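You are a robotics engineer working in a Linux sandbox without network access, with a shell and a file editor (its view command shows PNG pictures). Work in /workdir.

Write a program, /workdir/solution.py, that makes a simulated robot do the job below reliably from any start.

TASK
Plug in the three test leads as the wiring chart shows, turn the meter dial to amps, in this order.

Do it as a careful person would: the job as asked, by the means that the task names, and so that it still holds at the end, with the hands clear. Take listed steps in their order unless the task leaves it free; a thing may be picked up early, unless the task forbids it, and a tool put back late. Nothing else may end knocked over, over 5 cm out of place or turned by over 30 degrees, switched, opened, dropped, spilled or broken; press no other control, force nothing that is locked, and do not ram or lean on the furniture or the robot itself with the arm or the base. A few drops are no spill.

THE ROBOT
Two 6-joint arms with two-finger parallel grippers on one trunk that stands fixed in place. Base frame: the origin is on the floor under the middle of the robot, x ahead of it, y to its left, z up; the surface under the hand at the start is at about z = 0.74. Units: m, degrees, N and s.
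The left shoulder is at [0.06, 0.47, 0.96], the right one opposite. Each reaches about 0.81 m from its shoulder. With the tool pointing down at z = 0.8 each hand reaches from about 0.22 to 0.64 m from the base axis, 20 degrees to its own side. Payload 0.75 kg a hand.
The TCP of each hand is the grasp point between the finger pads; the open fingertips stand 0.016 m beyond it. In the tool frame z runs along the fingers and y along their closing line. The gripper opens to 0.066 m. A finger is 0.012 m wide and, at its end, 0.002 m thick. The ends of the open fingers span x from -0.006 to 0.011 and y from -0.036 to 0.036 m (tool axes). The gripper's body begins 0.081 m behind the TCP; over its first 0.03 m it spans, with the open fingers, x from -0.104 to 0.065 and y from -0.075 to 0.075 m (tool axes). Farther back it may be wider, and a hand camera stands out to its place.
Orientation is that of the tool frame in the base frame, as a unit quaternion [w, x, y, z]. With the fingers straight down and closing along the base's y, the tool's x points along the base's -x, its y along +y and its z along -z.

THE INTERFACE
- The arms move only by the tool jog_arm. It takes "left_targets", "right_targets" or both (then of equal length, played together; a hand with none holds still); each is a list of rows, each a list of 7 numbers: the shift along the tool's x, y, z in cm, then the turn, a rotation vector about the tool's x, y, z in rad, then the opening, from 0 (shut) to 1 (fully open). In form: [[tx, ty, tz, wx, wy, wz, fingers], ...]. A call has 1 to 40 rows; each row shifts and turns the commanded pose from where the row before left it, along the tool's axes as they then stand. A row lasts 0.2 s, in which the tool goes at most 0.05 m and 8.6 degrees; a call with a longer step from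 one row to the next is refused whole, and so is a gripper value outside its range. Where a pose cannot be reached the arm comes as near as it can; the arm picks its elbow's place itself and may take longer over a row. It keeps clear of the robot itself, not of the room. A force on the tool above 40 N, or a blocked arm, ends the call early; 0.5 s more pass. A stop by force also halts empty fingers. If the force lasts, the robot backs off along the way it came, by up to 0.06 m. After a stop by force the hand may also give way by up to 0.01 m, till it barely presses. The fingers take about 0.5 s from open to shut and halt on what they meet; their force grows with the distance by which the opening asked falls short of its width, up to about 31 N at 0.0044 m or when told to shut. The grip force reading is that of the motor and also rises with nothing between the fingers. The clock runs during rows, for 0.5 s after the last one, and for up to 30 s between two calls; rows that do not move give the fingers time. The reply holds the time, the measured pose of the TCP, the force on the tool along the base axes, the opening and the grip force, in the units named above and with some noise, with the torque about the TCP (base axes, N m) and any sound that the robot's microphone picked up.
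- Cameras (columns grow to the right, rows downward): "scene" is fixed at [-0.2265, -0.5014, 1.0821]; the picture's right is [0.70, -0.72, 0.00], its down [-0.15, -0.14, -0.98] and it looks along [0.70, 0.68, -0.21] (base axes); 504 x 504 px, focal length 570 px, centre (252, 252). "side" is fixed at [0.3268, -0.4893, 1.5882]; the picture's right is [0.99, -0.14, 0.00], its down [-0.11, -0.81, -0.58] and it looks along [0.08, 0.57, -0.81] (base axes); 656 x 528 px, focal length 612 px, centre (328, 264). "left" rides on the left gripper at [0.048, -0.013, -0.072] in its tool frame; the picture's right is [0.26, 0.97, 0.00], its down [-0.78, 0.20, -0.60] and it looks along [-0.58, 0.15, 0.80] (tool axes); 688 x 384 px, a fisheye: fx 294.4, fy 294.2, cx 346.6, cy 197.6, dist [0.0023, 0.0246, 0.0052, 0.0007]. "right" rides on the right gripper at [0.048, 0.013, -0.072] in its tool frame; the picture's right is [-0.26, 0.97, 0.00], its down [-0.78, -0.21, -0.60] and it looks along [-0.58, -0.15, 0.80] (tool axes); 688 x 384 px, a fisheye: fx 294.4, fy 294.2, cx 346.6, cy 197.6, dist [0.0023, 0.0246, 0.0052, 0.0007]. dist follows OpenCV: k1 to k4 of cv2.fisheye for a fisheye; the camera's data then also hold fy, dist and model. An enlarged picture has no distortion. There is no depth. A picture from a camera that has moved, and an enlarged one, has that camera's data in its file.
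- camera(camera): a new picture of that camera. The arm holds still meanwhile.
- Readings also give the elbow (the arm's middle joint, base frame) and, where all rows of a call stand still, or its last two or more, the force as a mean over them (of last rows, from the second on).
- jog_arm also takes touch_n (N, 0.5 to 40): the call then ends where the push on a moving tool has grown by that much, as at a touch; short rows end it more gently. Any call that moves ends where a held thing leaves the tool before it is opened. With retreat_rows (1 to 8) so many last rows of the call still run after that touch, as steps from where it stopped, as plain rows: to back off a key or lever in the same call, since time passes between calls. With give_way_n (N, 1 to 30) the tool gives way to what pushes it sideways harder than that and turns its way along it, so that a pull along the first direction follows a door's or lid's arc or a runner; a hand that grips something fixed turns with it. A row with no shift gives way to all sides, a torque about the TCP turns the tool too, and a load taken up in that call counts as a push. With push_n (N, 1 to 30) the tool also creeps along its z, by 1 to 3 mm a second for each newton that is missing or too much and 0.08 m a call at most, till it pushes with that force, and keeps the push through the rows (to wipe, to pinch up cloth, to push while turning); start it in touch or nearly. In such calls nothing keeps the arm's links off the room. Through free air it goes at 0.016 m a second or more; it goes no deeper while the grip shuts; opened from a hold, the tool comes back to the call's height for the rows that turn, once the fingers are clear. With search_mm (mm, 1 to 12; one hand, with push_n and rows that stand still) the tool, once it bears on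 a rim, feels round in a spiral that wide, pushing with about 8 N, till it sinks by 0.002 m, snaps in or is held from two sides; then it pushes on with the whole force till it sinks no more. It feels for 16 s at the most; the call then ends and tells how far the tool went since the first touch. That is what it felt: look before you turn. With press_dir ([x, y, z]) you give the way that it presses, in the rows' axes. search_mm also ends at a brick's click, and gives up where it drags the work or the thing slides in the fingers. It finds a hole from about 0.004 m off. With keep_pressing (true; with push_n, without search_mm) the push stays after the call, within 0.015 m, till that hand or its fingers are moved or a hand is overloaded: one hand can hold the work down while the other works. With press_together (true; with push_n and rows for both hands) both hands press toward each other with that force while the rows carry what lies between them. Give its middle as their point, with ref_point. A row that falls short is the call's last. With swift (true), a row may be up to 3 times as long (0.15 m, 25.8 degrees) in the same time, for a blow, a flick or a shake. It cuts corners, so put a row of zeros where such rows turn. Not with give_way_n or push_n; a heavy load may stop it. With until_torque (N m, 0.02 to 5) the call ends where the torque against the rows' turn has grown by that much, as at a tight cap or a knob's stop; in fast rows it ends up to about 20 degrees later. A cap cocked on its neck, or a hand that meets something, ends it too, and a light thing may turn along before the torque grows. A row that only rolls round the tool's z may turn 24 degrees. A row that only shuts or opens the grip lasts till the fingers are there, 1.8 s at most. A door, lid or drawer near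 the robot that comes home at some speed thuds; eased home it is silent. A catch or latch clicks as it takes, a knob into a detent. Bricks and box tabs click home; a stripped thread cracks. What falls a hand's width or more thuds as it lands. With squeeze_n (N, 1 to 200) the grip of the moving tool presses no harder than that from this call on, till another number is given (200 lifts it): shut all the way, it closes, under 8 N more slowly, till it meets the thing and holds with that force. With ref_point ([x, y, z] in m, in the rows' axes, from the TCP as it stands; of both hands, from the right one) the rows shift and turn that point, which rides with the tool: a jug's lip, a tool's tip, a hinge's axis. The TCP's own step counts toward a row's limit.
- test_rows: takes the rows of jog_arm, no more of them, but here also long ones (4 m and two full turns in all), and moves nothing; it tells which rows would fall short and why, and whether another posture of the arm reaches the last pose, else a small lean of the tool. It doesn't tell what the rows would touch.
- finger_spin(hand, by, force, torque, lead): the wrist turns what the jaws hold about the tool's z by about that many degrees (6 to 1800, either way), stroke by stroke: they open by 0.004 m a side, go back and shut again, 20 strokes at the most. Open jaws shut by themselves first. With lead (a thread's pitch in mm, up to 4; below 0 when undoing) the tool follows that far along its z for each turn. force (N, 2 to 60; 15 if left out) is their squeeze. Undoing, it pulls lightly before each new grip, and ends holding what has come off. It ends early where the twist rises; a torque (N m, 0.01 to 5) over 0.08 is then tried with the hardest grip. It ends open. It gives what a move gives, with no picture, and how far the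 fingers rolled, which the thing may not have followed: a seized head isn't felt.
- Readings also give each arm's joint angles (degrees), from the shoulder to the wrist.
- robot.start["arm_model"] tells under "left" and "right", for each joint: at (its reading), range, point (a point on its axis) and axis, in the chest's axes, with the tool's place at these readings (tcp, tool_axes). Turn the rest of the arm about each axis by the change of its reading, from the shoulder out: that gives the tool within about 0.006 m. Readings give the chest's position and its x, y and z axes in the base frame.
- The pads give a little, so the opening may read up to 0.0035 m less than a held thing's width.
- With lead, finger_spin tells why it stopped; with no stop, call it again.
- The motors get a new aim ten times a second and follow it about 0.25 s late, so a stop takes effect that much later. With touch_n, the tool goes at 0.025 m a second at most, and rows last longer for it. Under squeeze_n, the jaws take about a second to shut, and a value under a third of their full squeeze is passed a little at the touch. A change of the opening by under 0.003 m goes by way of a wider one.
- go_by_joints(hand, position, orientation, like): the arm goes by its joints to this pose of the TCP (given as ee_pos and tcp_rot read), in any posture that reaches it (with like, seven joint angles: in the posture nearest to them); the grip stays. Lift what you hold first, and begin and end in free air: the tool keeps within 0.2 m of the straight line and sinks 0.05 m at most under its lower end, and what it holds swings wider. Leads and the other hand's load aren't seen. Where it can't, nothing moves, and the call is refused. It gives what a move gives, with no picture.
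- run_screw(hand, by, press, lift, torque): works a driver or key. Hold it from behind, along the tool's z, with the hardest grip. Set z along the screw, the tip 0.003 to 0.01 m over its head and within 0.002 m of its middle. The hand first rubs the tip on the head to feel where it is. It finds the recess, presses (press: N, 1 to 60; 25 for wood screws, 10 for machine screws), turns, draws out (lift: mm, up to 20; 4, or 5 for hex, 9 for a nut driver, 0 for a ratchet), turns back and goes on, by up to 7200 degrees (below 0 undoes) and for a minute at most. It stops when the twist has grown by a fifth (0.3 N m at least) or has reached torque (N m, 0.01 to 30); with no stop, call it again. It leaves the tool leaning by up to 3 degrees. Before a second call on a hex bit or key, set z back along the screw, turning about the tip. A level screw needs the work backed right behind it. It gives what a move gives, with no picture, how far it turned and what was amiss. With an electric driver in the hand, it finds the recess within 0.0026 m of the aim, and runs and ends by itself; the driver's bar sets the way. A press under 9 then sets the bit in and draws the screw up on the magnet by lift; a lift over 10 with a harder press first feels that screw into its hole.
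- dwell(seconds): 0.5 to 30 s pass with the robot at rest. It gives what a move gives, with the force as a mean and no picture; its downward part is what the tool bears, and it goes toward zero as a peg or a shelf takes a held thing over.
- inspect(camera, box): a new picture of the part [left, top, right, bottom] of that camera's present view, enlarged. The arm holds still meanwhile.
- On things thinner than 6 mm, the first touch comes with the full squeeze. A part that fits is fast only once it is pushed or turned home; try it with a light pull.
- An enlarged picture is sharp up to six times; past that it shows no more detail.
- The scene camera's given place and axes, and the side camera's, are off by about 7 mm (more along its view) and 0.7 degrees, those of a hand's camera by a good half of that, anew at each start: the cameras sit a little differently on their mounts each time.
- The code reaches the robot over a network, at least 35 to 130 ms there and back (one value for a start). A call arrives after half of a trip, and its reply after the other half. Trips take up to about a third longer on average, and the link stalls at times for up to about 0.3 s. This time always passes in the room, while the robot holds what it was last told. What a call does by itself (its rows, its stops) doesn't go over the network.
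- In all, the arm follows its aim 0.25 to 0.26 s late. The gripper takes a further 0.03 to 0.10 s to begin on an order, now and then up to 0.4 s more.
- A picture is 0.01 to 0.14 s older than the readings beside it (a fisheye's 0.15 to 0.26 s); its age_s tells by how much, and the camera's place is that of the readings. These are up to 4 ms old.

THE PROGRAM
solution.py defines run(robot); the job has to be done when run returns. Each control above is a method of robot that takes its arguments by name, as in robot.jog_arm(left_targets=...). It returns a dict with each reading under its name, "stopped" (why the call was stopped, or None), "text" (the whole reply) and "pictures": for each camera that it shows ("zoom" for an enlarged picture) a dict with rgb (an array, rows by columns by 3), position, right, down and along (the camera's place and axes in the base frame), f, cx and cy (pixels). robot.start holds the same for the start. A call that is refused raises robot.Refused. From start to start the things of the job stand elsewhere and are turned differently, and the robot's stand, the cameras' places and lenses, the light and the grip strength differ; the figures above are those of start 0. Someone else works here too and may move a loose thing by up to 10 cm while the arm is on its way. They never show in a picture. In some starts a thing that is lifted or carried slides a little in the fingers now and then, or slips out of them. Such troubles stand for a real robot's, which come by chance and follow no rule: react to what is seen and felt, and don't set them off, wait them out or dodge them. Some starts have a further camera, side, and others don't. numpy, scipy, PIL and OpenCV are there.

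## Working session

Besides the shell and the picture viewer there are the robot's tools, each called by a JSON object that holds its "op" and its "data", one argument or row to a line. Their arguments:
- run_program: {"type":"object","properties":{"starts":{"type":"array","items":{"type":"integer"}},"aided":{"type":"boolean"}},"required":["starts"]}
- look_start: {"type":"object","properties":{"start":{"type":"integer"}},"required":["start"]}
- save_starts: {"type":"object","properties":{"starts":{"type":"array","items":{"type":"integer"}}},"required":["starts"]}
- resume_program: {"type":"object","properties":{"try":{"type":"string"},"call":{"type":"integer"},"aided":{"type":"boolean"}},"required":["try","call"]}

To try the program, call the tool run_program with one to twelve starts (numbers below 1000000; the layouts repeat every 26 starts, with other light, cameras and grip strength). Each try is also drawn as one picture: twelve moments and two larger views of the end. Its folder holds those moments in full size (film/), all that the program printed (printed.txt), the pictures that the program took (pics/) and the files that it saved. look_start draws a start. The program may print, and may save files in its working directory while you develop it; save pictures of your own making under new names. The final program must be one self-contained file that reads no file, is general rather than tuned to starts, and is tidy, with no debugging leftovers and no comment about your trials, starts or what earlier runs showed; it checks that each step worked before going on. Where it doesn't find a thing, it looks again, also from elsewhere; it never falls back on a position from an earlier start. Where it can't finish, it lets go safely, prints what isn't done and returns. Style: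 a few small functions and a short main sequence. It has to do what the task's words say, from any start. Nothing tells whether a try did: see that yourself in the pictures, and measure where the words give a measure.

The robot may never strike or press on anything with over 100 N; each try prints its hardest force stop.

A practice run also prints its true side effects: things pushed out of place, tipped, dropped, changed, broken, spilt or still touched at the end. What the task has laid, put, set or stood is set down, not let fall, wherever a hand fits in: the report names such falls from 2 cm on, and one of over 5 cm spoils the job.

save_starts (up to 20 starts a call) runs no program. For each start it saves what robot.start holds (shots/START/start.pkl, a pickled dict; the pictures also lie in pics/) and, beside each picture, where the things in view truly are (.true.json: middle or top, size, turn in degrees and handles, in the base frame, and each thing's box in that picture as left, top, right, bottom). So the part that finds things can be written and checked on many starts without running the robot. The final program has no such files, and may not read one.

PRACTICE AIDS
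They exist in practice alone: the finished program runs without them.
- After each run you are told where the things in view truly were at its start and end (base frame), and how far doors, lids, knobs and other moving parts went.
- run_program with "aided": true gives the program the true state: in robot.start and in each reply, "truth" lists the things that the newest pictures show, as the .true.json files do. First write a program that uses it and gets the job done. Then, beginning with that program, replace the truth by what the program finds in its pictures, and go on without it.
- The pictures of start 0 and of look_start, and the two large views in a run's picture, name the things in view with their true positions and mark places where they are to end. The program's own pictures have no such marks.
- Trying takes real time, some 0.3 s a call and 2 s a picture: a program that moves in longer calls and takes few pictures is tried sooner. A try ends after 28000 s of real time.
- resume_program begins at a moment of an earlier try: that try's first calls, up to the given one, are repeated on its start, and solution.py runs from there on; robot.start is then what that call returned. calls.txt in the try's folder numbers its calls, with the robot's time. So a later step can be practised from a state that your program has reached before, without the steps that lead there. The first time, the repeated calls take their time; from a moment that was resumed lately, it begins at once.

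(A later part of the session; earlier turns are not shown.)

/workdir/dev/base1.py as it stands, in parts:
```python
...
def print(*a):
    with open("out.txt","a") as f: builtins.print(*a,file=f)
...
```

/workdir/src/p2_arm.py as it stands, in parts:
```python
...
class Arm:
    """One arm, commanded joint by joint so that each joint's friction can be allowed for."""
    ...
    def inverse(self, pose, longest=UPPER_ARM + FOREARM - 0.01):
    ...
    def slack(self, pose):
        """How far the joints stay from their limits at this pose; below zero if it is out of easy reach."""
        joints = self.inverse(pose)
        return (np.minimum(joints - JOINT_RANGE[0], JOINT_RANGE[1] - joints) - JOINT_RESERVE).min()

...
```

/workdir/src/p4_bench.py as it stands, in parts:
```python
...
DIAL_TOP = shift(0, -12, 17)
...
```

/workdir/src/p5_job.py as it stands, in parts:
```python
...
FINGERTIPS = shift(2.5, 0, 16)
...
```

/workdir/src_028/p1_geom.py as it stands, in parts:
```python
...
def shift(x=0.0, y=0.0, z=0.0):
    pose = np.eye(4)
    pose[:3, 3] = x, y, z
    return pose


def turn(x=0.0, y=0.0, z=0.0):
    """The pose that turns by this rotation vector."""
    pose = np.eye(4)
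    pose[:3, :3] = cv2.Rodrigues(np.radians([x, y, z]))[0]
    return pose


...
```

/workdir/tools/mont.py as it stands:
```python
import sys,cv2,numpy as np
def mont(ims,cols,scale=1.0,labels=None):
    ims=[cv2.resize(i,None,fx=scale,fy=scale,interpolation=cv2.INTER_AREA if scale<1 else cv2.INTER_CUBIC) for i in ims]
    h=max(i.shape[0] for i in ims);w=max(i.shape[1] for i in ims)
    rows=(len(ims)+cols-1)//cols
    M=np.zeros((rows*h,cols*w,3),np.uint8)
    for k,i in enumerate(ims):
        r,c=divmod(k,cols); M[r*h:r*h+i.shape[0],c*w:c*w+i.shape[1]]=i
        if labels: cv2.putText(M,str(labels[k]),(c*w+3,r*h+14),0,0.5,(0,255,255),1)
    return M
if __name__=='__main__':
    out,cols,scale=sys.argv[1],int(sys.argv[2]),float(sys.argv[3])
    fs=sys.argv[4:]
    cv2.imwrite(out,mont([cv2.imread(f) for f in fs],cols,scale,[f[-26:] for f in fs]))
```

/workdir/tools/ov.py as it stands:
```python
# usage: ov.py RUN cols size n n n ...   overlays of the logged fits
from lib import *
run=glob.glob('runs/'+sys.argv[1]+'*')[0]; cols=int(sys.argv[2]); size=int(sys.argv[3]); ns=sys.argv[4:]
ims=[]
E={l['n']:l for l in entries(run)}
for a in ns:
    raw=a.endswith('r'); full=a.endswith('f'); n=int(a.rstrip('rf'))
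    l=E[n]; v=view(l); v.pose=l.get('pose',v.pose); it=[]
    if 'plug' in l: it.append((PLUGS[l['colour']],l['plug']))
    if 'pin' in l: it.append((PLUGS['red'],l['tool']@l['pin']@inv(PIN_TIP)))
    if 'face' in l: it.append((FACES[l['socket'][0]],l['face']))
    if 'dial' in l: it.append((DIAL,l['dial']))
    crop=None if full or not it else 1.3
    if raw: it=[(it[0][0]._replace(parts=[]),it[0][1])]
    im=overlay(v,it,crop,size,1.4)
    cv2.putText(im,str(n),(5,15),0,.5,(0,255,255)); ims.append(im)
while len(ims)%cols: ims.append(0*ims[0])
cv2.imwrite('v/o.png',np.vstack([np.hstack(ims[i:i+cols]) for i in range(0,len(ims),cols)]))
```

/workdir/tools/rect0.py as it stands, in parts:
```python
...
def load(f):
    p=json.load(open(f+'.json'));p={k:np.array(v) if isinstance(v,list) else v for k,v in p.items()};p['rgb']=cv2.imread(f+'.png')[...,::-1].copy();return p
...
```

```bash
cd /workdir && grep -n -B8 "LOW socket" runs/031_start0/out.txt | cut -c1-170 | head -24; python3 tools/ov.py 031_start0 3 420 261f 307f 353f; cp v/o.png v/o1.png;  python3 tools/ov.py 031_start2 3 420 203f 366f 497f; python3 -c "
import cv2,numpy as np
cv2.imwrite('v/o.png',np.vstack([cv2.imread('v/o1.png'),cv2.imread('v/o.png')]))"
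```

```text
544-in hand 0.58 [-0.9 -0.7 -0. ] -0.7 free z -3.8
545-   #259 r4 t=363.2 rt=515 p=[ 293.7 -130.6  829.3] q=[ 67  45  76 -24  95 -29] F=[ 6.7 14.9 -6.3] w=10.9
546-   lag [-0.02, -1.77, 0.5, -0.12, 0.2, -0.16] way [1, -1, 1, -1, 1, -1] miss [-0.2 -0.1  0.4]
547-MARK 259 t 363.2
548-INSERT ('meter', 'A') right bearing [3. 0.] [ 32.  48.  75.  65.  38. -95.]
549-   #260 r26 t=369.2 rt=528 p=[517.5 -76.6 863. ] q=[ 30  40  82  63  40 -93] F=[-13.   -8.1   3. ] w=10.9
550-   lag [0.12, 0.35, -0.31, -0.15, -0.82, -0.24] way [1, 1, -1, 1, -1, -1] miss [-1.7 -1.5 -3.2]
551-   #261 pic
552:LOW socket 0.1378554924035209
--
641-in hand 0.48 [ 0.3 -0.3 -0. ] -0.3 free z -2.5
642-   #305 r4 t=454.2 rt=637 p=[ 292.7 -123.9  834.9] q=[ 68  44  76 -25  94 -31] F=[ 4.1  9.7 -8.2] w=10.9
643-   lag [0.08, -1.88, 0.42, 0.02, 0.12, -0.09] way [1, -1, -1, -1, 1, -1] miss [-0.2 -0.7  0. ]
644-MARK 305 t 454.2
645-INSERT ('meter', 'A') right bearing [3. 0.] [ 31.  48.  76.  67.  37. -96.]
646-   #306 r25 t=459.9 rt=649 p=[517.2 -84.6 856.8] q=[ 29  40  83  64  40 -94] F=[-13.4  -9.7   4.2] w=10.9
647-   lag [0.19, 0.56, -0.52, 0.15, -0.79, -0.23] way [1, 1, -1, 1, -1, -1] miss [-5.7 -2.8 -7.6]
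648-   #307 pic
649:LOW socket 0.18086010510782555
--
738-in hand 0.47 [ 0.4 -0.1 -0. ] -0.2 free z -2.3
739-   #351 r4 t=543.0 rt=760 p=[ 289.7 -123.7  834.5] q=[ 67  45  75 -24  95 -30] F=[ 1.7  5.1 -7.5] w=10.9
740-   lag [0.06, -1.93, -0.0, -0.27, 0.13, -0.47] way [1, -1, -1, -1, 1, -1] miss [-1.5 -1.1 -0.5]
741-MARK 351 t 543.0
```

View /workdir/v/o.png

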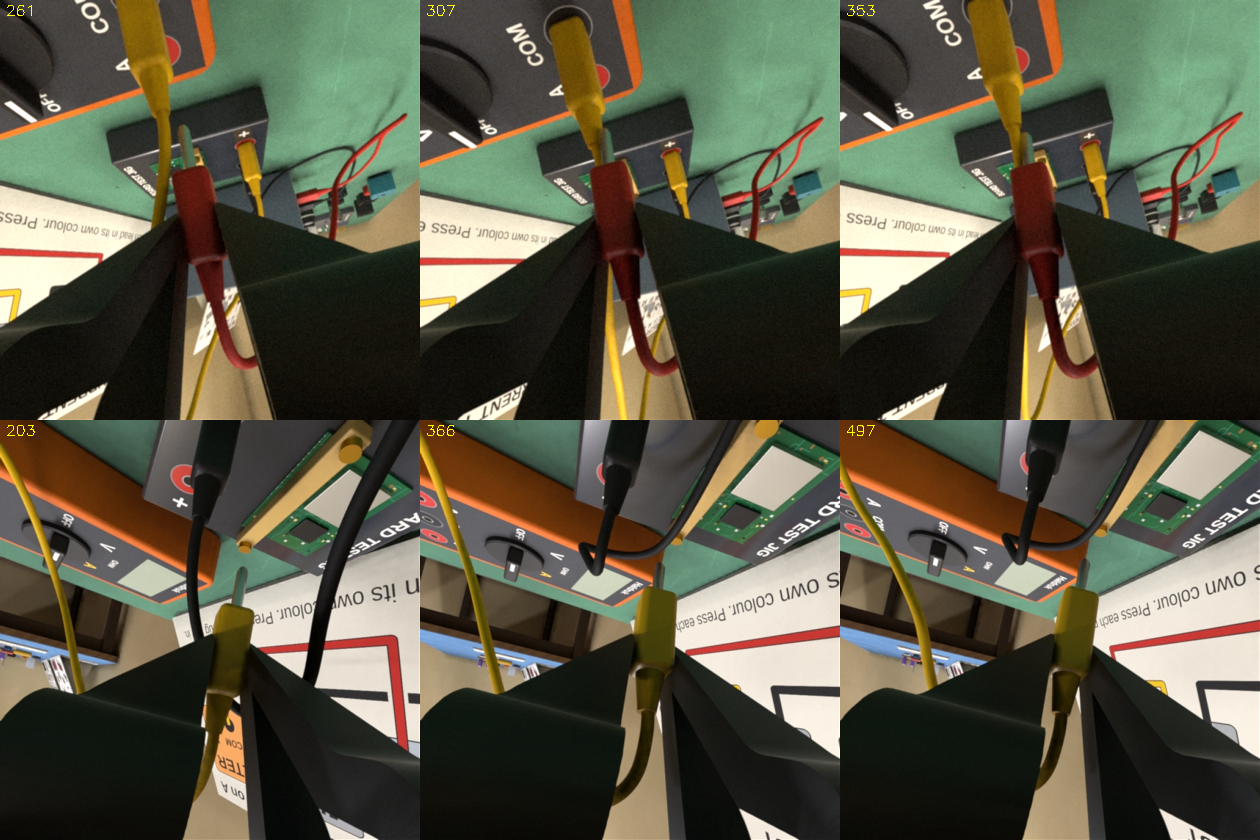

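```bash
cd /workdir && grep -n "" runs/031_start0/out.txt | awk -F: '$1>=935' | cut -d: -f2- | grep -v "^   #[0-9]* [lr]\|lag" | cut -c1-130 | sed -n '1,75p'; python3 - <<'E'
import pickle
for r in ('031_start0','031_start7'):
    L=pickle.load(open(f'runs/{r}/log.pkl','rb'));print([l['n'] for l in L][-12:])
E
```

```text
MARK 444 t 720.3
INSERT ('meter', 'A') left bearing [   2. -100.] [ 55.  57.  59. -57.  30.  74.]
   #446 pic
socket 0.72 moved [ 0.5 -3.  -6.8] tilt [-3.1  0.6  0. ]
   #449 pic
socket 0.75 moved [ 0.1 -0.5  1.5] tilt [-3.2  0.6 -0. ]
  step [-3.6 -0.3 -2.5] [0 0 0] s [0 0 2] F [  4  12 -17]
  step [-0.5  2.1  0.2] [ 0 -1  1] s [ 0 -2  0] F [ 3  3 -8]
  step [ 0.1  0.3 -0.3] [ 0 -1  1] s [ 2 -2  0] F [ 3  4 -9]
  step [ 3.5 -0.9  0.1] [ 0 -1  0] s [ 1 -1  0] F [  5   8 -12]
  step [ 3.7 -0.4 -0.5] [ 0 -1  0] s [ 3 -1  0] F [  5  11 -17]
  step [ 3.8 -0.4 -0.8] [ 0 -1  0] s [ 5 -1  1] F [  8  10 -16]
  push 3 [ 3.8 -0.3 -0.6] [ 0 -1  0] s [ 8 -2  3] F [  6  10 -15]
  push 5 [ 3.7 -0.2 -0.6] [ 0 -2  0] s [13 -3  5] F [  8  10 -17]
  push 7 [ 3.8 -0.2 -0.6] [ 0 -1  0] s [17 -4  6] F [ 9  6 -9]
  push 9 [ 3.8 -0.2 -0.8] [ 0 -1  0] s [23 -5  8] F [ 11   8 -11]
  push 11 [ 3.9 -0.  -0.9] [ 0 -1  0] s [27 -6 11] F [14 -1  0]
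  push 13 [ 4.  -0.  -1.1] [ 0 -1  0] s [32 -7 13] F [15 -3  2]
  push 15 [ 4.3 -0.1  0.3] [ 0 -2  0] s [37 -8 13] F [ 17   8 -11]
  push 17 [ 4.3 -0.  -0.3] [ 0 -1 -3] s [ 42 -12  15] F [19 -3  0]
  push 19 [ 4.2 -0.1 -1.7] [ 0  3 -1] s [ 46 -12  18] F [20 -8  7]
  push 21 [14.2  0.7  5.2] [ 1 -1  1] s [ 41 -10  14] F [20  1 -6]
  push 23 [28.2  0.2  8.4] [ 0 -4 -1] s [ 43 -13  14] F [ 25  11 -23]
REGRIP
REGRIP
REGRIP
RESULT ('meter', 'A') False
   #477 pic
socket 0.53 moved [-0.6  0.5  2. ] tilt [-3.6  0.6 -0. ]
pin at [28.4 -0.1  5. ] [ 1.9 -4.1 -0.9]
TROUBLE #479 the plug didn't go into meter A
   #485 pic
   faces [('supply', np.float64(0.71)), ('jig', np.float64(0.17)), ('meter', np.float64(0.15))]
LOOK left [502.9 284.9] {'supply': '(503 285 740|-98)'} []
   #487 pic
   faces [('jig', np.float64(0.55)), ('supply', np.float64(0.24)), ('meter', np.float64(0.16))]
LOOK left [569.7  82. ] {'jig': '(570 81 770|-105)'} []
   #490 pic
   faces [('meter', np.float64(0.79)), ('jig', np.float64(0.21)), ('supply', np.float64(0.11))]
LOOK right [597.2 -83. ] {'meter': '(592 -86 776|-102)'} []
MARK 490 t 790.8
   #492 pic
   faces [('meter', np.float64(0.33)), ('supply', np.float64(0.08)), ('jig', np.float64(0.07))]
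LOOK right [ 370. -190.] {} []
CRASH ^^^^^^^^^^^^^^^^^^^^
  File "solution.py", line 920, in connect
    plug = find_plug(hands, bench, colour, 1 if sockets[0] == WIRING[colour][0] else -1)
  File "solution.py", line 719, in find_plug
    plugs = nearest(hands, point).look_at(point, slant)
  File "solution.py", line 646, in look_at
    view = self.see(WIDE)
  File "solution.py", line 607, in see
    view = View(self.robot.inspect(camera=self.side, box=box)["pictures"]["zoom"], palette)
                ~~~~~~~~~~~~~~~~~~^^^^^^^^^^^^^^^^^^^^^^^^^^^
  File "solution.py", line 1080, in call
    if s.last['time'] > 800: raise RuntimeError('too long')
                             ^^^^^^^^^^^^^^^^^^^^^^^^^^^^^^
RuntimeError: too long

END t 803.5 rt 1100
[424, 426, 429, 431, 443, 446, 449, 477, 485, 487, 490, 492]
[483, 492, 495, 497, 499, 501, 504, 506, 508, 511, 513, 515]
```

```bash
cd /workdir && sed -n '/^PICK/,/^TROUBLE #21/p' runs/031_start14/out.txt | head -42 | cut -c1-150; echo ...; sed -n '/^at dial/,$p' runs/031_start14/out.txt | cut -c1-150 | head -30; ls runs/031_start14/film
```

```text
PICK black (421 -2 740|-104) left for ('jig', '-') [40.  0. 12.]
   #9 r21 t=34.2 rt=36 p=[ 257.8 -399.5 1053.1] q=[ 19 -29 119   1  89  19] F=[6.8 3.4 5.7] w=65.9
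   lag [0.7, -0.39, 0.01, -0.72, -0.01, 0.85] way [-1, -1, 1, 0, -1, 1] miss [-2.2  0.5  3.1]
   #10 l29 t=40.6 rt=40 p=[423.4  11.9 851. ] q=[42 39 81 47 43 98] F=[ 2.9 -1.4  3.6] w=56.0
   lag [0.6, 0.46, 0.7, 0.22, -0.78, 0.25] way [1, 1, 1, 1, -1, -1] miss [1.1 0.6 0.7]
   #11 pic
mount left 0.56 [ 1.7 -0.7 -2.2]
sight black 0.67 (415 -8 743|-102) [ 7.  -3.9  2.6] [0.  0.1 1.7]
   #12 l4 t=42.5 rt=43 p=[416.5   2.8 785.1] q=[44 46 82 55 34 90] F=[-9.   8.7  5.3] w=35.9
   lag [0.27, 0.59, -0.37, 0.64, -0.12, -0.46] way [1, 1, -1, 1, -1, -1] miss [ 0.1 -2.6  2.1]
   #13 pic
sight black 0.7 (414 -8 744|-102) [ 0.5 -1.5  1.2] [0.  0.1 0.1]
tilt [-0.3  1.4 -0.2]
   #14 l3 t=44.0 rt=46 p=[413.5   7.  767.1] q=[44 47 84 58 32 86] F=[ 2.8 -1.7  4.4] w=26.0
   lag [0.5, 0.54, 0.58, 0.4, -0.57, -0.01] way [1, 1, 1, 1, -1, -1] miss [-0.3  2.  -1.1]
   #15 l1 t=44.7 rt=47 p=[412.6   5.  763.3] q=[44 48 84 58 31 86] F=[ 3.  -1.6  4. ] w=26.0
  step [-9.   0.  -1.1] [0 0 0] s [0 0 1] F [ 4  2 -3]
   #16 l1 t=45.5 rt=47 p=[413.3   4.7 759.3] q=[44 48 84 60 30 86] F=[ 2.4 -1.3  3.7] w=26.0
  step [-5.  -0.3 -0.2] [-1  0  0] s [0 0 0] F [ 4  1 -2]
   #17 l1 t=46.2 rt=48 p=[412.4   5.  755.2] q=[44 49 84 60 30 85] F=[-0.5  0.5  3.7] w=26.0
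  step [-0.9  0.  -1.1] [-1  0  0] s [-1  0  1] F [4 0 0]
   #18 l1 t=47.0 rt=48 p=[413.4   4.6 754. ] q=[44 49 84 60 30 85] F=[-3.6  6.4  9.3] w=26.4
  step [ 0.3 -0.4 -0. ] [-1  0  0] s [2 1 1] F [ 9 -6  4]
   #19 l1 t=47.7 rt=49 p=[414.    4.2 754.2] q=[44 49 84 61 29 84] F=[-5.6  8.8 13.1] w=26.4
  step [ 0.  -0.8  0.6] [-1 -1  0] s [6 2 1] F [13 -9  6]
   #20 l1 t=48.5 rt=49 p=[414.1   4.2 754.1] q=[44 49 84 61 29 84] F=[-1.1  5.3 11.1] w=26.6
  down [ 0.1 -0.8  0.7] [-1 -1  0] s [ 3  1 -1] F [11 -5  1]
   #21 l1 t=49.3 rt=50 p=[413.1   3.8 753.9] q=[44 49 84 62 30 84] F=[-1.3  1.5  0.9] w=19.4
EVENT #21 stopped in row 1 (left hand): the force on the tool passed its limit at 40 N (the readings are from after the stop); the commanded pose is n
TROUBLE #21 the left arm stopped early
PICK black (396 370 741|71) left for ('supply', '-') [40.  0.  0.]
   #66 l32 t=139.6 rt=155 p=[391.3 355.  852.9] q=[ 39  21 115 -41  67 -45] F=[-0.6 -1.6  4. ] w=56.0
   lag [-0.32, 1.74, -0.3, -0.4, -0.12, 0.02] way [-1, 1, 1, -1, -1, 1] miss [-0.6 -1.8  1.7]
   #67 pic
mount left 0.73 [ 1.4 -1.5 -2.6]
sight black 0.64 (396 362 740|70) [-7.3 -2.7 -1.1] [ 0.1  0.  -0.5]
   #68 l4 t=141.3 rt=160 p=[388.8 347.5 778. ] q=[ 40  33 114 -44  60 -37] F=[-6.5  5.8  4.7] w=35.9
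   lag [-0.06, 1.34, -0.73, -0.42, -0.42, -0.09] way [1, 1, -1, -1, -1, 1] miss [-3.3 -1.6 -2. ]
   #69 pic
sight black 0.66 (394 363 741|71) [-0.2  2.6  1.2] [ 0.  -0.1  0.1]
tilt [ 0.4  1.9 -0.2]
   #70 l3 t=142.7 rt=162 p=[390.7 347.1 766. ] q=[ 40  34 115 -47  56 -32] F=[ 1.9 -1.4  4.5] w=22.0
...
at dial [-1.  -0.1 -1.1] [-1.4 -3.1 -4.9] [0.19, 0.15, -0.97]
   #354 r1 t=507.7 rt=669 p=[537.  -64.7 799.5] q=[ 41  57  49  -3  59 -32] F=[5.2 5.9 9.9] w=11.2
   #355 r25 t=509.9 rt=675 p=[536.7 -65.5 800.7] q=[41 57 49 -2 59 -1] F=[-13.3 -12.1  -0.1] w=10.4
EVENT #355 stopped in row 8 (right hand): the held thing left the tool; the commanded pose is now the measured one []
   #356 r25 t=516.0 rt=690 p=[539.1 -69.8 799.4] q=[ 41  56  51  -3  57 108] F=[14.8 12.5  0.6] w=12.9
EVENT #356  ['heard: click, click, click']
   lag [-0.03, -1.31, 0.05, 0.25, -0.19, 1.13] way [0, 0, 1, -1, -1, 1] miss [1.5 1.1 1.1]
turned [ 0.3  1.8 -0.6] [-0.5 -0.4  4.5] 12.9 [14.8 12.5  0.6]
   #357 r1 t=516.8 rt=692 p=[538.8 -70.4 799.8] q=[ 41  56  51  -3  57 107] F=[-7.4 -6.3 -0.1] w=12.7
   #358 r1 t=517.8 rt=695 p=[539.3 -69.8 801.2] q=[ 41  56  51  -3  57 107] F=[10.1  9.  -2.5] w=23.4
   #359 r3 t=518.9 rt=697 p=[538.6 -69.5 833.3] q=[ 41  53  50  -3  60 107] F=[ 2.   2.4 -5.9] w=23.4
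   lag [0.1, -1.7, -0.62, -0.12, 0.57, 0.22] way [0, -1, -1, 0, 1, -1] miss [-0.7  0.3  4.1]
   #360 r29 t=525.2 rt=714 p=[ 509.3 -113.1  839. ] q=[ 39  43  68  -1  56 -32] F=[-1.6  2.2 -2.2] w=23.4
EVENT #360 stopped in row 29 (right hand): the force on the tool passed its limit at 40 N (the readings are from after the stop); the commanded pose i
TROUBLE #360 the right arm stopped early
   #361 r1 t=526.0 rt=717 p=[ 508.8 -112.1  839.1] q=[ 39  43  68  -1  55 -32] F=[-2.  -0.5 -5.6] w=23.4
   #362 r1 t=526.8 rt=718 p=[ 508.3 -111.3  839.2] q=[ 39  43  68  -1  55 -32] F=[ 1.   3.8 -4.8] w=19.4
   #363 r6 t=528.5 rt=724 p=[ 496.1 -115.9  846.3] q=[ 39  42  67  -1  61 -30] F=[ 5.3  5.4 -3.3] w=19.4
EVENT #363 stopped in row 6 (right hand): the force on the tool passed its limit at 40 N (the readings are from after the stop); the commanded pose is
   #364 r1 t=529.5 rt=726 p=[ 496.1 -115.9  846. ] q=[ 39  42  67  -1  61 -30] F=[-3.  -1.3 -5. ] w=24.3
   #365 r26 t=531.4 rt=733 p=[ 488.1 -121.4  907.5] q=[ 40  42  55  -2  81 -30] F=[ 6.   5.  -0.7] w=24.3
EVENT #365 stopped in row 7 (right hand): the force on the tool passed its limit at 40 N (the readings are from after the stop); the commanded pose is
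TROUBLE #365 the right arm stopped early
   #366 r1 t=532.1 rt=735 p=[ 487.6 -120.2  907.3] q=[ 40  42  55  -2  81 -30] F=[ 5.9  4.1 -1. ] w=24.3
   #367 r1 t=533.1 rt=737 p=[ 487.7 -120.1  907.6] q=[ 40  42  55  -2  80 -30] F=[ 3.7  2.5 -2.1] w=19.4
   #368 r6 t=534.9 rt=738 p=[ 484.8 -120.8  975.7] q=[ 40  41  44  -1  92 -29] F=[-12.4 -10.   -6.1] w=19.4
   lag [0.17, 0.27, -0.8, -0.21, 0.43, -0.24] way [0, 1, -1, 0, 1, 0] miss [-1.1 -0.4  3.1]
   #369 r1 t=535.6 rt=738 p=[ 484.6 -120.5  977.4] q=[ 40  41  43  -1  93 -29] F=[-13.9 -10.8  -6.3] w=24.3
   #370 r21 t=540.4 rt=741 p=[ 256.  -398.8 1054.5] q=[ 19 -30 119   1  89  19] F=[7.9 3.2 5.7] w=24.3
   lag [0.0, 0.44, -0.58, -0.58, 0.46, 0.22] way [-1, -1, 1, 0, -1, 1] miss [-4.   1.2  4.5]
00_0s.png
01_26s.png
02_51s.png
03_85s.png
04_116s.png
05_158s.png
06_204s.png
07_257s.png
08_320s.png
09_398s.png
10_498s.png
11_609s.png
```

```bash
cd /workdir && python3 - <<'E'
import pickle
for r in ('031_start14',):
    L=pickle.load(open(f'runs/{r}/log.pkl','rb'));print([l['n'] for l in L][-12:])
E
python3 tools/ov.py 031_start0 4 320 443f 449f 477f 490f; cp v/o.png v/o1.png; python3 tools/ov.py 031_start14 4 320 11f 13f 348f 379f 2>&1 | tail -1
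```

```text
[311, 314, 327, 342, 347, 372, 374, 377, 380, 382, 385, 387]
KeyError: 348
```

```bash
cd /workdir && python3 tools/ov.py 031_start14 4 320 13f 347f 377f 387f; python3 -c "
import cv2,numpy as np
a=cv2.imread('runs/031_start14/film/11_609s.png');b=cv2.imread('runs/031_start14/film/10_498s.png');print(a.shape)
c=np.hstack([b,a]);c=cv2.resize(c,(1280,int(c.shape[0]*1280/c.shape[1])))
cv2.imwrite('v/o.png',np.vstack([cv2.imread('v/o1.png'),cv2.imread('v/o.png'),c]))"
```

```text
(400, 640, 3)
```

View /workdir/v/o.png

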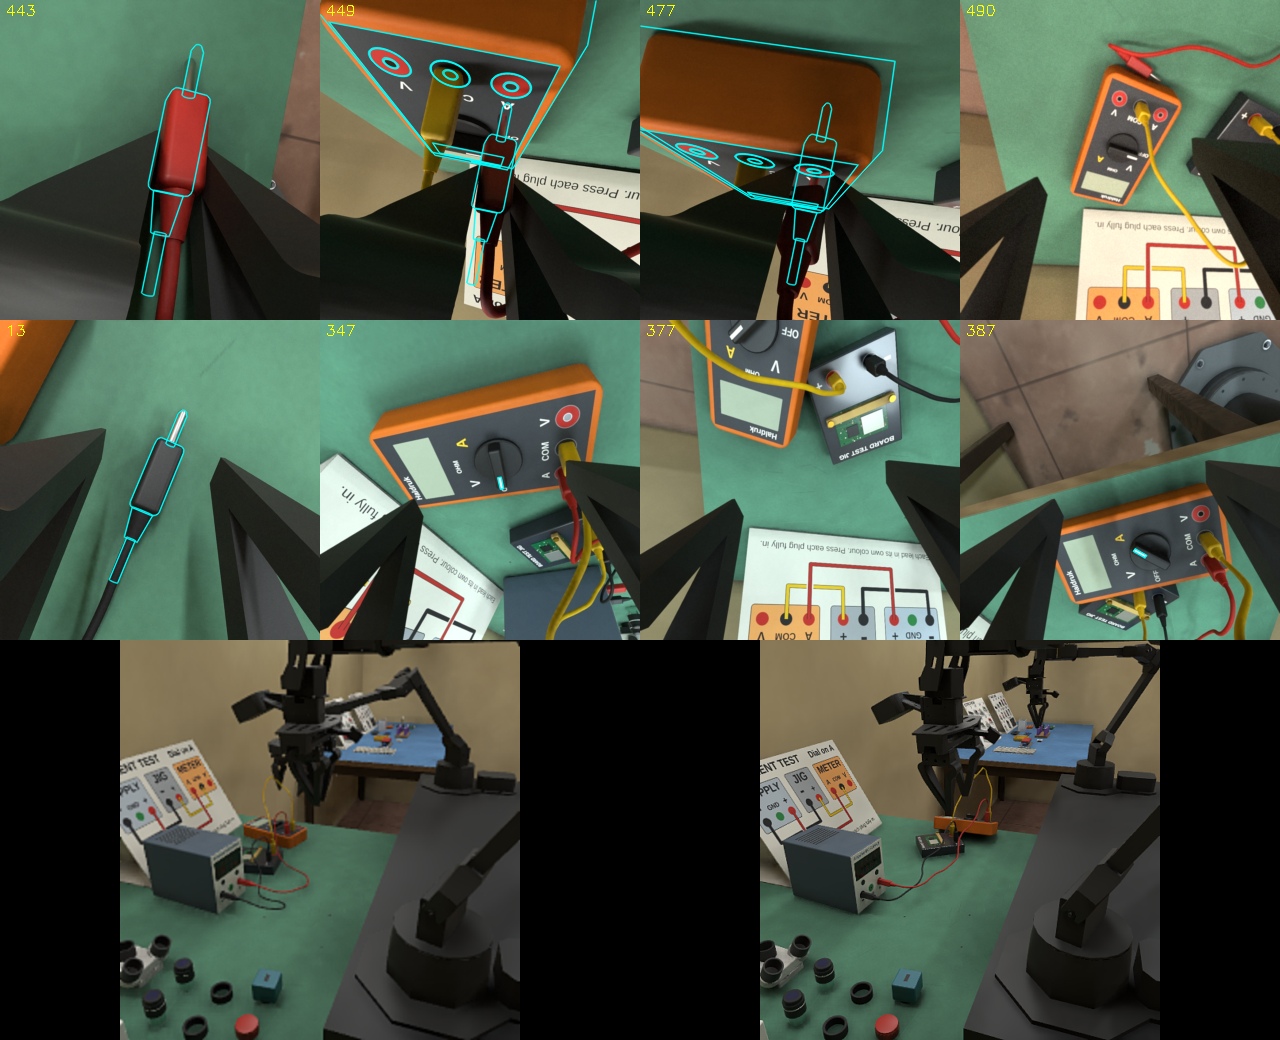

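```bash
cd /workdir && ls runs/031_start14 | grep -v state; python3 -c "
import cv2,numpy as np
a=cv2.imread('runs/031_start14/film.png');print(a.shape)
cv2.imwrite('v/o.png',a[-a.shape[0]*2//5:])"
```

```text
calls.pkl
calls.txt
film
film.png
log.pkl
out.txt
pics
printed.txt
solution.py
(1000, 1280, 3)
```

View /workdir/v/o.png

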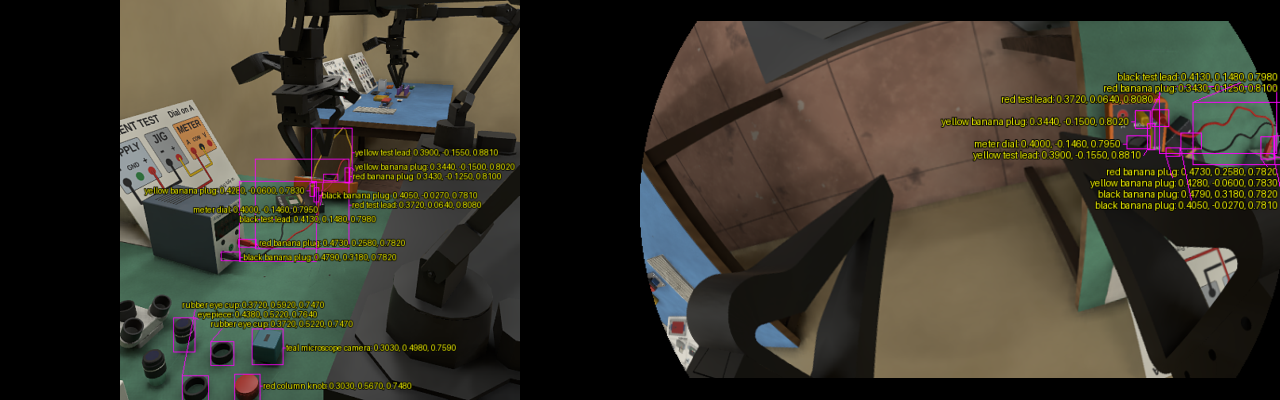

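```bash
cd /workdir && cat > tools/pushes.py <<'E'
import re,glob,sys
for run in sorted(sum([glob.glob('runs/'+a+'*') for a in sys.argv[1:]],[])):
    seq=[];last=None;head=''
    for l in open(run+'/out.txt'):
        m=re.match(r'  (step|push \d+) \[(.*?)\]',l)
        if l.startswith('in hand'): fz=l.split()[-1]
        if l.startswith('INSERT'): head=re.sub(r"[(),']|bearing|INSERT",'',l.strip());head=re.sub(r'\.|(?<=\[) +','',re.sub(' +',' ',head))+' fz '+fz;seq=[]
        if m:
            v=[float(x) for x in m[2].split()]
            if m[1]=='step': last=v;seq=[]
            else: seq.append(v[0])
        if l.startswith(('touch','RESULT','REGRIP')) and last:
            print(run[5:].replace('start',''),head.ljust(62),l.split()[0][:5],l.split()[-1] if l.startswith('RES') else '',last,' '.join('%.0f'%x for x in seq));last=None;head=''
E
python3 tools/pushes.py 030 031; python3 - <<'E'
import json,glob
for f in sorted(glob.glob('shots/0/pics/*.true.json'))[:4]:
    T=json.load(open(f)); T=T if isinstance(T,list) else T.get('things',T)
    for t in T:
        if 'dial' in str(t.get('name')) or 'multi' in str(t.get('name')): print(t)
E
```

```text
030_0  supply - left [12 80] fz -0.]                                 RESUL 0.4] [9.7, 0.6, -1.4] 11 11 12 12 12 12 16
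030_0  jig - left [7 -90] fz ]                                       touch  [-1.3, 0.3, -1.5] -1 -1 -1 -1
030_0  jig - left [10 -90] fz ]                                      touch  [-1.9, -0.3, -1.5] -2 -2 -2 -2
030_0  jig - left [12 -90] fz ]                                      touch  [-0.1, 0.6, -1.8] -1 -1 -1 -1
030_0  jig - left [13 -90] fz ]                                      RESUL 0.1] [5.7, -1.5, -0.8] 7 8 10 10 11 11 12 13 16
030_0  jig + left [9 -90] fz ]                                       touch  [-3.9, 1.3, -0.3] -4 -4 -4 -4
030_0  meter COM right [10 -90] fz ]                                 touch  [0.3, -0.7, -0.8] 0 0 0 1
030_0  supply + left [12 80] fz ]                                    RESUL 0.6] [9.6, 0.3, 0.0] 10 11 11 13 15
030_1  jig - left [12 -90] fz ]                                      RESUL -0.6] [4.9, 0.5, -0.8] 6 10 10 11 12 12 12 14 18
030_1  supply - left [12 90] fz ]                                    touch  [-1.0, -0.8, -0.5] -1 -1 -1 -1
030_1  jig + left [11 -90] fz ]                                      RESUL -0.5] [2.6, 0.8, 0.1] 3 5 7 10 10 11 12 13 18
030_1  meter COM right [13 -90] fz ]                                 RESUL -0.5] [2.5, -1.1, -0.7] 4 5 9 11 12 15 18
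030_1  supply + left [15 90] fz ]                                    RESUL 0.4] [7.8, -0.5, -0.9] 8 10 11 12 13 15 17
030_1  meter A right [4 -120] fz ]                                   RESUL 0.1] [8.2, 0.2, -1.1] 10 12 13 15 18
030_2  supply - left [12 90] fz ]                                    RESUL 0.8] [1.3, -0.8, -0.3] 1 2 5 9 11 16
030_2  jig - right [4 -70] fz ]                                      RESUL ] [4.1, 0.5, -0.0] 7 8 8 9 10 14
030_2  jig + left [1 -170] fz ]                                      touch  [-2.4, -0.5, -0.9] -2 -2 -2 -2
030_2  meter COM right [9 -90] fz ]                                  touch  [1.2, -0.7, -0.6] 1 1 0 0
030_3  supply - left [12 80] fz ]                                    touch  [-0.7, -0.4, -0.1] -1 -1 -0 -0
030_3  jig - right [11 -90] fz ]                                     RESUL 0.7] [1.7, -0.6, -1.3] 3 5 8 9 10 10 12 12 14
030_3  jig + right [11 -90] fz ]                                     RESUL 0.8] [2.5, 0.3, -0.9] 5 7 9 10 10 10 12 12 11 17
030_3  meter COM right [14 -90] fz ]                                 RESUL -0.2] [3.3, 0.0, -1.3] 5 8 10 12 13 16
030_3  meter A right [4 -120] fz ]                                   touch  [-2.2, -0.4, 0.3] -2 -2 -2 -2
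030_3  supply + left [15 90] fz ]                                    RESUL 0.2] [11.1, -0.3, -0.1] 11 11 12 13 14 15
030_4  supply - left [15 90] fz ]                                    RESUL 1.7] [6.0, -0.2, -1.3] 8 10 11 11 12 12 15 16 16 17
030_4  jig - left [12 -90] fz ]                                      RESUL 0.7] [8.1, 0.3, 0.6] 9 10 11 14
030_4  jig + right [10 -80] fz ]                                     touch  [-0.0, -0.2, -1.5] -0 0 0 0
030_4  meter COM right [13 -90] fz ]                                 RESUL 0.5] [6.4, -0.5, 0.0] 9 11 15
030_4  supply + left [14 90] fz ]                                    RESUL 1.4] [0.8, -1.2, -0.7] 1 1 1 5 9 10 12 13 15 17
030_4  meter A right [2 -110] fz ]                                   RESUL 0.4] [0.7, 0.1, -0.4] 4 7 10 12 16
030_5  supply - left [-6 120] fz ]                                   touch  [-0.4, -0.4, -0.1] -0 -0 0 0
030_5  jig - right [11 -80] fz ]                                     touch  [-2.6, -0.4, -1.1] -2 -2 -2 -2
030_5  jig - right [10 -80] fz ]                                     touch  [-3.3, -0.1, -0.5] -3 -3 -3 -3
030_5  jig + right [11 -90] fz ]                                     RESUL -0.4] [4.1, -0.1, -0.4] 7 10 11 12 17
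030_5  meter COM right [14 -100] fz ]                                touch  [2.1, -0.7, -1.0] 2 2 2 2
030_5  meter A right [4 -120] fz ]                                   RESUL 0.2] [1.9, -0.2, -0.4] 3 6 10 12 15
030_5  supply + left [10 70] fz ]                                    RESUL -0.2] [5.8, 0.3, -2.0] 6 7 7 8 8 10 16 19
031_0  supply - left [6 60] [39 31 123 -95 42 -76] fz -6.4           RESUL True [8.5, 0.1, -0.9] 9 9 9 10 10 11 15
031_0  jig - left [4 -90] [44 40 96 -99 21 119] fz -1.1              touch  [-1.5, 0.8, -1.1] -1 -1 -1 -1
031_0                                                                RESUL True [5.6, -0.3, -1.0] 6 8 9 11 12 13 17
031_0  jig + left [10 -70] [52 49 75 -62 46 101] fz -2.9             RESUL True [8.9, 0.5, 0.3] 13 15
031_0  meter COM right [9 -90] [56 54 68 -68 58 111] fz 0.9          RESUL True [8.4, -0.2, 0.1] 8 9 10 11 13 15
031_0  supply + left [7 60] [48 35 115 -83 46 -81] fz -2.5           RESUL True [8.9, 0.2, -0.8] 9 9 10 10 10 11 13 15
031_0  meter A left [2 -100] [55 57 59 -57 30 74] fz 0.3             REGRI  [3.8, -0.4, -0.8] 4 4 4 4 4 4 4 4 4 14 28
031_14  supply - left [6 60] [40 31 123 -89 43 -77] fz -3.5           RESUL True [8.9, 0.5, 0.6] 9 10 10 10 12 13
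031_14  jig - left [12 -90] [54 39 96 -74 43 117] fz -2.6             RESUL True [8.5, 0.6, -1.1] 9 9 9 9 10 11 16
031_14  jig + left [11 -80] [57 51 71 -58 61 108] fz -2.6             RESUL True [10.3, 0.4, 0.5] 10 10 11 13 15
031_14  meter COM right [13 -90] [59 53 67 -59 62 105] fz -2.3        RESUL True [9.7, -1.1, 0.2] 10 11 12 15
031_14  supply + left [7 70] [44 31 119 -82 38 -76] fz -2.8           RESUL True [11.2, -0.1, -0.3] 11 11 12 12 13 14
031_14  meter A right [2 -90] [61 58 55 -55 65 99] fz -3.3            touch  [0.8, -1.2, -0.0] 1 1 1 1
031_14                                                                RESUL True [9.9, 0.1, -0.7] 10 11 11 15
031_2  supply - left [12 90] [41 43 89 -57 48 -69] fz -4.9           touch  [0.1, -1.1, 0.7] 0 0 0 1
031_2                                                                touch  [0.5, -0.7, -0.7] 1 1 1 1
031_2                                                                touch  [-0.5, -0.9, -0.1] -0 -0 -0 -0
031_2                                                                RESUL True [3.7, -0.7, -1.2] 4 6 8 10 11 14
031_2  jig - right [2 -80] [52 60 52 -43 29 56] fz -6.0              touch  [-2.3, 0.3, -2.1] -3 -3 -3 -3
031_2                                                                touch  [-7.5, 0.4, -1.8] -7 -4 1 1
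031_2                                                                touch  [1.2, -1.3, -2.0] 2 2 2 2
031_2                                                                touch  [0.9, -1.1, -1.1] 1 1 1 1
031_2                                                                RESUL True [1.1, -0.6, -0.9] 1 4 9 12 16
031_2  jig + left [0 -170] [37 56 59 46 30 -63] fz -1.5              touch  [0.1, -0.5, -0.2] 0 0 0 0
031_2                                                                touch  [-5.9, -1.4, -1.8] -4 -0 2 2
031_2                                                                touch  [-9.6, -0.8, -2.3] -10 -7 -5 0
031_2                                                                touch  [-6.5, -0.4, -1.1] -6 -5 -5 -1
031_2                                                                touch  [-9.9, -0.6, -1.9] -10 -10 -9 -3
031_2                                                                touch  [-4.2, -0.3, -0.2] -3 -2 -2 2
031_5  supply - left [1 80] [38 36 100 -49 20 -127] fz -3.9          RESUL True [6.0, 0.1, -0.2] 6 8 8 10 11 12 17
031_5  jig - right [7 -80] [47 54 64 -58 30 77] fz -4.6              RESUL True [3.1, 0.6, -1.3] 4 7 9 9 10 11 11 16
031_5  jig + right [10 -90] [46 52 69 -63 36 88] fz -3.0             RESUL True [4.5, -0.4, -0.5] 5 5 8 12 16
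031_5  meter COM right [8 -90] [48 36 114 -115 45 149] fz -2.7       RESUL True [0.6, 0.1, -0.7] 1 1 1 3 9 16
031_5  meter A right [4 -130] [54 48 75 -54 70 116] fz -3.1          RESUL True [-0.7, -0.7, 1.1] 1 2 6 7 9 13
031_5  supply + left [6 60] [53 43 94 -74 41 -105] fz -2.9           RESUL True [1.0, -1.4, 0.0] 1 2 4 6 9 11 16
031_7  supply - left [11 80] [44 34 108 -62 45 -73] fz -1.8          REGRI  [1.7, -0.1, -1.9] 2 3 4 5 6 9 10 11 11 12 13
031_7  jig - left [11 -110] [53 52 68 -58 54 101] fz -3.8            touch  [-0.0, 1.2, -0.4] 1 1 1 1
031_7                                                                RESUL True [9.4, 0.1, -1.1] 10 11 12 16
031_7  jig + left [-1 -120] [55 58 67 -83 52 117] fz -4.2            touch  [-0.8, 1.3, -0.1] 0 0 1 1
031_7                                                                RESUL True [5.4, 0.0, 0.3] 8 11 13 16
031_7  meter COM right [9 -90] [52 45 84 -66 48 110] fz -2.2         touch  [-0.8, -0.4, -0.9] -1 -1 -1 -1
031_7                                                                RESUL True [4.0, -0.1, -0.2] 5 5 7 9 9 9 11 13 13 13 16
031_7  supply + left [13 90] [47 37 100 -61 41 -68] fz -2.8          RESUL True [9.1, -0.7, -0.1] 9 10 10 11 11 12 16
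031_7  meter A right [3 -110] [55 58 54 -52 73 105] fz -0.1          touch  [2.7, -0.8, -0.5] 3 3 3 3
031_7                                                                REGRI  [3.1, -0.7, -0.2] 3 3 3 3 3 3 4 5 6 12 25
031_9  supply - left [15 90] [53 37 102 -57 51 -57] fz -3.6          touch  [-1.1, -1.0, -0.4] -1 -1 -1 -1
031_9                                                                RESUL True [9.0, 1.1, -0.6] 9 10 10 11 13 15
031_9  jig - left [11 -110] [57 55 63 -61 52 98] fz 1.8              RESUL True [1.0, 0.0, -0.4] 3 6 8 11 14
031_9  jig + left [-1 -120] [58 60 62 -83 46 110] fz -8.5            touch  [-0.6, 0.5, -1.5] -1 -1 -0 -0
031_9                                                                touch  [-2.5, 0.2, 0.4] -1 2 2 2
031_9                                                                touch  [1.9, 0.9, -2.0] 2 2 2 2
031_9                                                                touch  [-8.8, -0.4, -0.1] -8 -6 -4 2
031_9                                                                touch  [-10.2, 1.6, -1.3] -9 -9 -7 1
031_9                                                                touch  [-14.6, 0.9, -0.2] -15 -14 -11 -0
031_9  jig + left [0 -120] [59 60 62 -83 48 110] fz -3.0             RESUL True [2.1, 0.5, -0.0] 4 5 8 11 11 11 16
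031_9  meter COM left [1 -110] [60 61 51 -49 29 63] fz -0.7          RESUL True [5.8, -0.2, -1.6] 7 9 10 12 12 16
031_9  supply + left [13 90] [54 45 84 -50 57 -67] fz -4.3           touch  [-0.0, -1.9, -1.0] -0 -0 0 0
031_9                                                                RESUL True [0.8, -0.7, 1.2] 2 4 6 9 12 16
{'name': 'meter dial', 'centre': [0.58, -0.086, 0.782], 'handles': [[0.58, -0.086, 0.787]], 'moves': 'turns', 'axis': [0.0, 0.0, -1.0], 'pivot': [0.58, -0.086, 0.776], 'now': 0.0, 'shut_open': [0.0, 135.0], 'box': [114, 149, 137, 163]}
{'name': 'orange multimeter', 'centre': [0.591, -0.089, 0.758], 'size': [0.094, 0.182, 0.036], 'yaw': -102.0, 'tilt': 0, 'foot_top_z': [0.74, 0.776], 'box': [104, 89, 178, 165]}
{'name': 'meter dial', 'centre': [0.58, -0.086, 0.782], 'handles': [[0.58, -0.086, 0.787]], 'moves': 'turns', 'axis': [0.0, 0.0, -1.0], 'pivot': [0.58, -0.086, 0.776], 'now': 0.0, 'shut_open': [0.0, 135.0], 'box': [406, 223, 437, 246]}
{'name': 'orange multimeter', 'centre': [0.591, -0.089, 0.758], 'size': [0.094, 0.182, 0.036], 'yaw': -102.0, 'tilt': 0, 'foot_top_z': [0.74, 0.776], 'box': [384, 173, 459, 280]}
{'name': 'meter dial', 'centre': [0.58, -0.086, 0.782], 'handles': [[0.58, -0.086, 0.787]], 'moves': 'turns', 'axis': [0.0, 0.0, -1.0], 'pivot': [0.58, -0.086, 0.776], 'now': 0.0, 'shut_open': [0.0, 135.0], 'box': [397, 311, 424, 328]}
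{'name': 'orange multimeter', 'centre': [0.591, -0.089, 0.758], 'size': [0.094, 0.182, 0.036], 'yaw': -102.0, 'tilt': 0, 'foot_top_z': [0.74, 0.776], 'box': [357, 307, 472, 363]}
{'name': 'meter dial', 'centre': [0.58, -0.086, 0.782], 'handles': [[0.58, -0.086, 0.787]], 'moves': 'turns', 'axis': [0.0, 0.0, -1.0], 'pivot': [0.58, -0.086, 0.776], 'now': 0.0, 'shut_open': [0.0, 135.0], 'box': [444, 321, 473, 350]}
{'name': 'orange multimeter', 'centre': [0.591, -0.089, 0.758], 'size': [0.094, 0.182, 0.036], 'yaw': -102.0, 'tilt': 0, 'foot_top_z': [0.74, 0.776], 'box': [403, 309, 530, 380]}
```

```bash
cd /workdir && cat tools/plan.py; cat tools/ed.py; grep MARK runs/031_start14/out.txt | tail -4; grep MARK runs/031_start5/out.txt | tail -2; ls shots | wc -l; cat > /tmp/a.py <<'E'
import sys; sys.path.insert(0,'tools')
from lib import *
class R: start=pickle.load(open('shots/0/start.pkl','rb'))
arm=Arm(R,'right')
for s in range(26):
    M=None
    for f in glob.glob(f'shots/{s}/pics/*.true.json'):
        T=json.load(open(f)); T=T if isinstance(T,list) else T.get('things',T)
        for t in T:
            if t['name']=='orange multimeter': M=t
    if not M: continue
    top=shift(*np.multiply(M['centre'][:2],1000),776)@turn(z=M['yaw'])@DIAL_TOP
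    out=[]
    for b in (10,0,-10,-20,-30,-40):
        tool=top@shift(15,10,-5)@turn(z=b)@turn(y=180+35)@inv(FINGERTIPS)
        q=arm.inverse(tool); out.append('%d/%d/%d'%(arm.slack(tool),q[2],q[4]))
    print(s,M['centre'][:2],M['yaw'],out)
E
python3 /tmp/a.py
```

```text
from lib import *
class R: start=pickle.load(open('shots/0/start.pkl','rb'))
A=[Arm(R,'left'),Arm(R,'right')]
for run in sorted(RUNS,key=lambda r:int(r.split('start')[1])):
    F,PL=truth(run); b=Bench(); b.faces=F; b.plugs=[Plug(0,c,p) for c,p in PL]; out=[]; t=time.time()
    if len(F)<3: print(run,'faces missing'); continue
    for c in WIRING:
        for k,s in enumerate(WIRING[c]):
            ps=[p for cc,p in PL if cc==c and (p[1,0]>0)==(k==0)]
            if not ps: out.append('?'); b.filled.add(s); continue
            pl=b.plan_plugging(A,ps[0],s)
            if pl: out.append("%s%d,%d,%d"%(pl[0].side[0],*pl[1]))
            else:
                try:
                    a,h,T=b.plan_shifting(A,ps[0],s,b.socket(*WIRING[c][0]) if k else None); out.append("SHIFT %s%d,%d,%d c%d"%(a.side[0],*h,b.clearance(ps[0]@grasp(*h))))
                except Trouble: out.append('NONE')
            b.filled.add(s)
    print(run.split('start')[1],round(time.time()-t,1),' | '.join(out))
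import re,sys
def sub(f,a,b,n=1):
    p='/workdir/src/'+f; s=open(p).read()
    assert s.count(a)>=1,(f,a[:60])
    assert n==0 or s.count(a)==n,(f,a[:60],s.count(a))
    open(p,'w').write(s.replace(a,b))
def fn(f,name,new,indent=''):
    """replace a whole def"""
    p='/workdir/src/'+f; s=open(p).read()
    m=re.search(r'^'+indent+r'def '+name+r'\(.*?(?=\n+(?:'+(indent+r'def |' if indent else '')+r'[^\s])|\n*\Z)',s,re.S|re.M)
    assert m,(f,name)
    open(p,'w').write(s[:m.start()]+new.strip('\n')+s[m.end():])
MARK 287 t 415.6
MARK 309 t 457.2
MARK 345 t 492.8
MARK 385 t 593.8
MARK 262 t 421.2
MARK 284 t 450.5
40
0 [0.591, -0.089] -102.0 ['3/48/59', '8/58/49', '11/65/40', '14/70/32', '10/73/26', '-12/74/23']
1 [0.568, -0.092] -80.0 ['-18/21/83', '1/43/68', '6/55/57', '11/64/48', '14/70/39', '15/75/31']
2 [0.533, -0.107] -91.0 ['11/65/59', '15/73/50', '19/79/41', '16/85/32', '8/88/24', '2/91/18']
3 [0.572, -0.134] -82.0 ['0/40/77', '6/53/65', '10/63/55', '14/71/46', '17/77/37', '13/81/29']
4 [0.547, -0.158] -112.0 ['21/84/42', '17/89/33', '9/93/25', '2/96/18', '-3/98/12', '-4/98/11']
5 [0.569, -0.192] -90.0 ['10/62/66', '14/71/57', '18/78/48', '21/84/39', '15/89/31', '7/93/23']
6 [0.537, -0.219] -96.0 ['19/81/56', '23/88/48', '24/94/40', '16/99/32', '7/103/23', '0/105/16']
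7 [0.578, -0.13] -103.0 ['10/63/55', '14/70/45', '17/76/36', '12/81/28', '6/84/22', '-6/85/18']
8 [0.544, -0.07] -101.0 ['11/63/51', '14/70/42', '17/76/34', '10/80/26', '5/82/21', '-20/83/18']
9 [0.547, -0.134] -103.0 ['16/75/50', '19/81/41', '16/86/32', '8/90/24', '1/93/17', '-7/94/13']
12 [0.58, -0.125] -92.0 ['3/49/67', '9/59/56', '13/67/47', '16/74/38', '14/78/30', '7/82/23']
14 [0.552, -0.072] -105.0 ['11/64/49', '14/71/40', '16/76/32', '9/79/25', '-1/81/20', '-10/81/19']
15 [0.534, -0.174] -89.0 ['15/72/61', '19/80/52', '22/86/44', '19/92/35', '11/96/27', '3/99/19']
17 [0.589, -0.216] -97.0 ['10/63/63', '15/72/54', '18/79/45', '20/84/36', '12/89/28', '5/92/21']
18 [0.566, -0.189] -92.0 ['11/65/64', '15/73/55', '19/80/46', '21/86/37', '13/90/29', '5/94/21']
19 [0.518, -0.083] -93.0 ['13/68/55', '17/75/46', '20/81/37', '13/86/29', '5/89/21', '0/91/16']
20 [0.541, -0.213] -88.0 ['15/73/64', '19/80/55', '22/87/47', '23/93/39', '14/97/30', '6/101/22']
22 [0.563, -0.242] -103.0 ['19/80/55', '22/86/46', '22/92/38', '13/97/29', '5/100/21', '-1/103/14']
23 [0.533, -0.232] -82.0 ['15/72/69', '19/79/60', '22/86/52', '25/93/44', '19/98/35', '11/102/27']
24 [0.608, -0.137] -83.0 ['-28/11/89', '-7/32/74', '3/48/62', '8/58/51', '12/65/42', '14/71/34']
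25 [0.608, -0.254] -87.0 ['1/44/79', '7/56/68', '12/66/59', '16/74/50', '19/80/41', '16/85/32']
```

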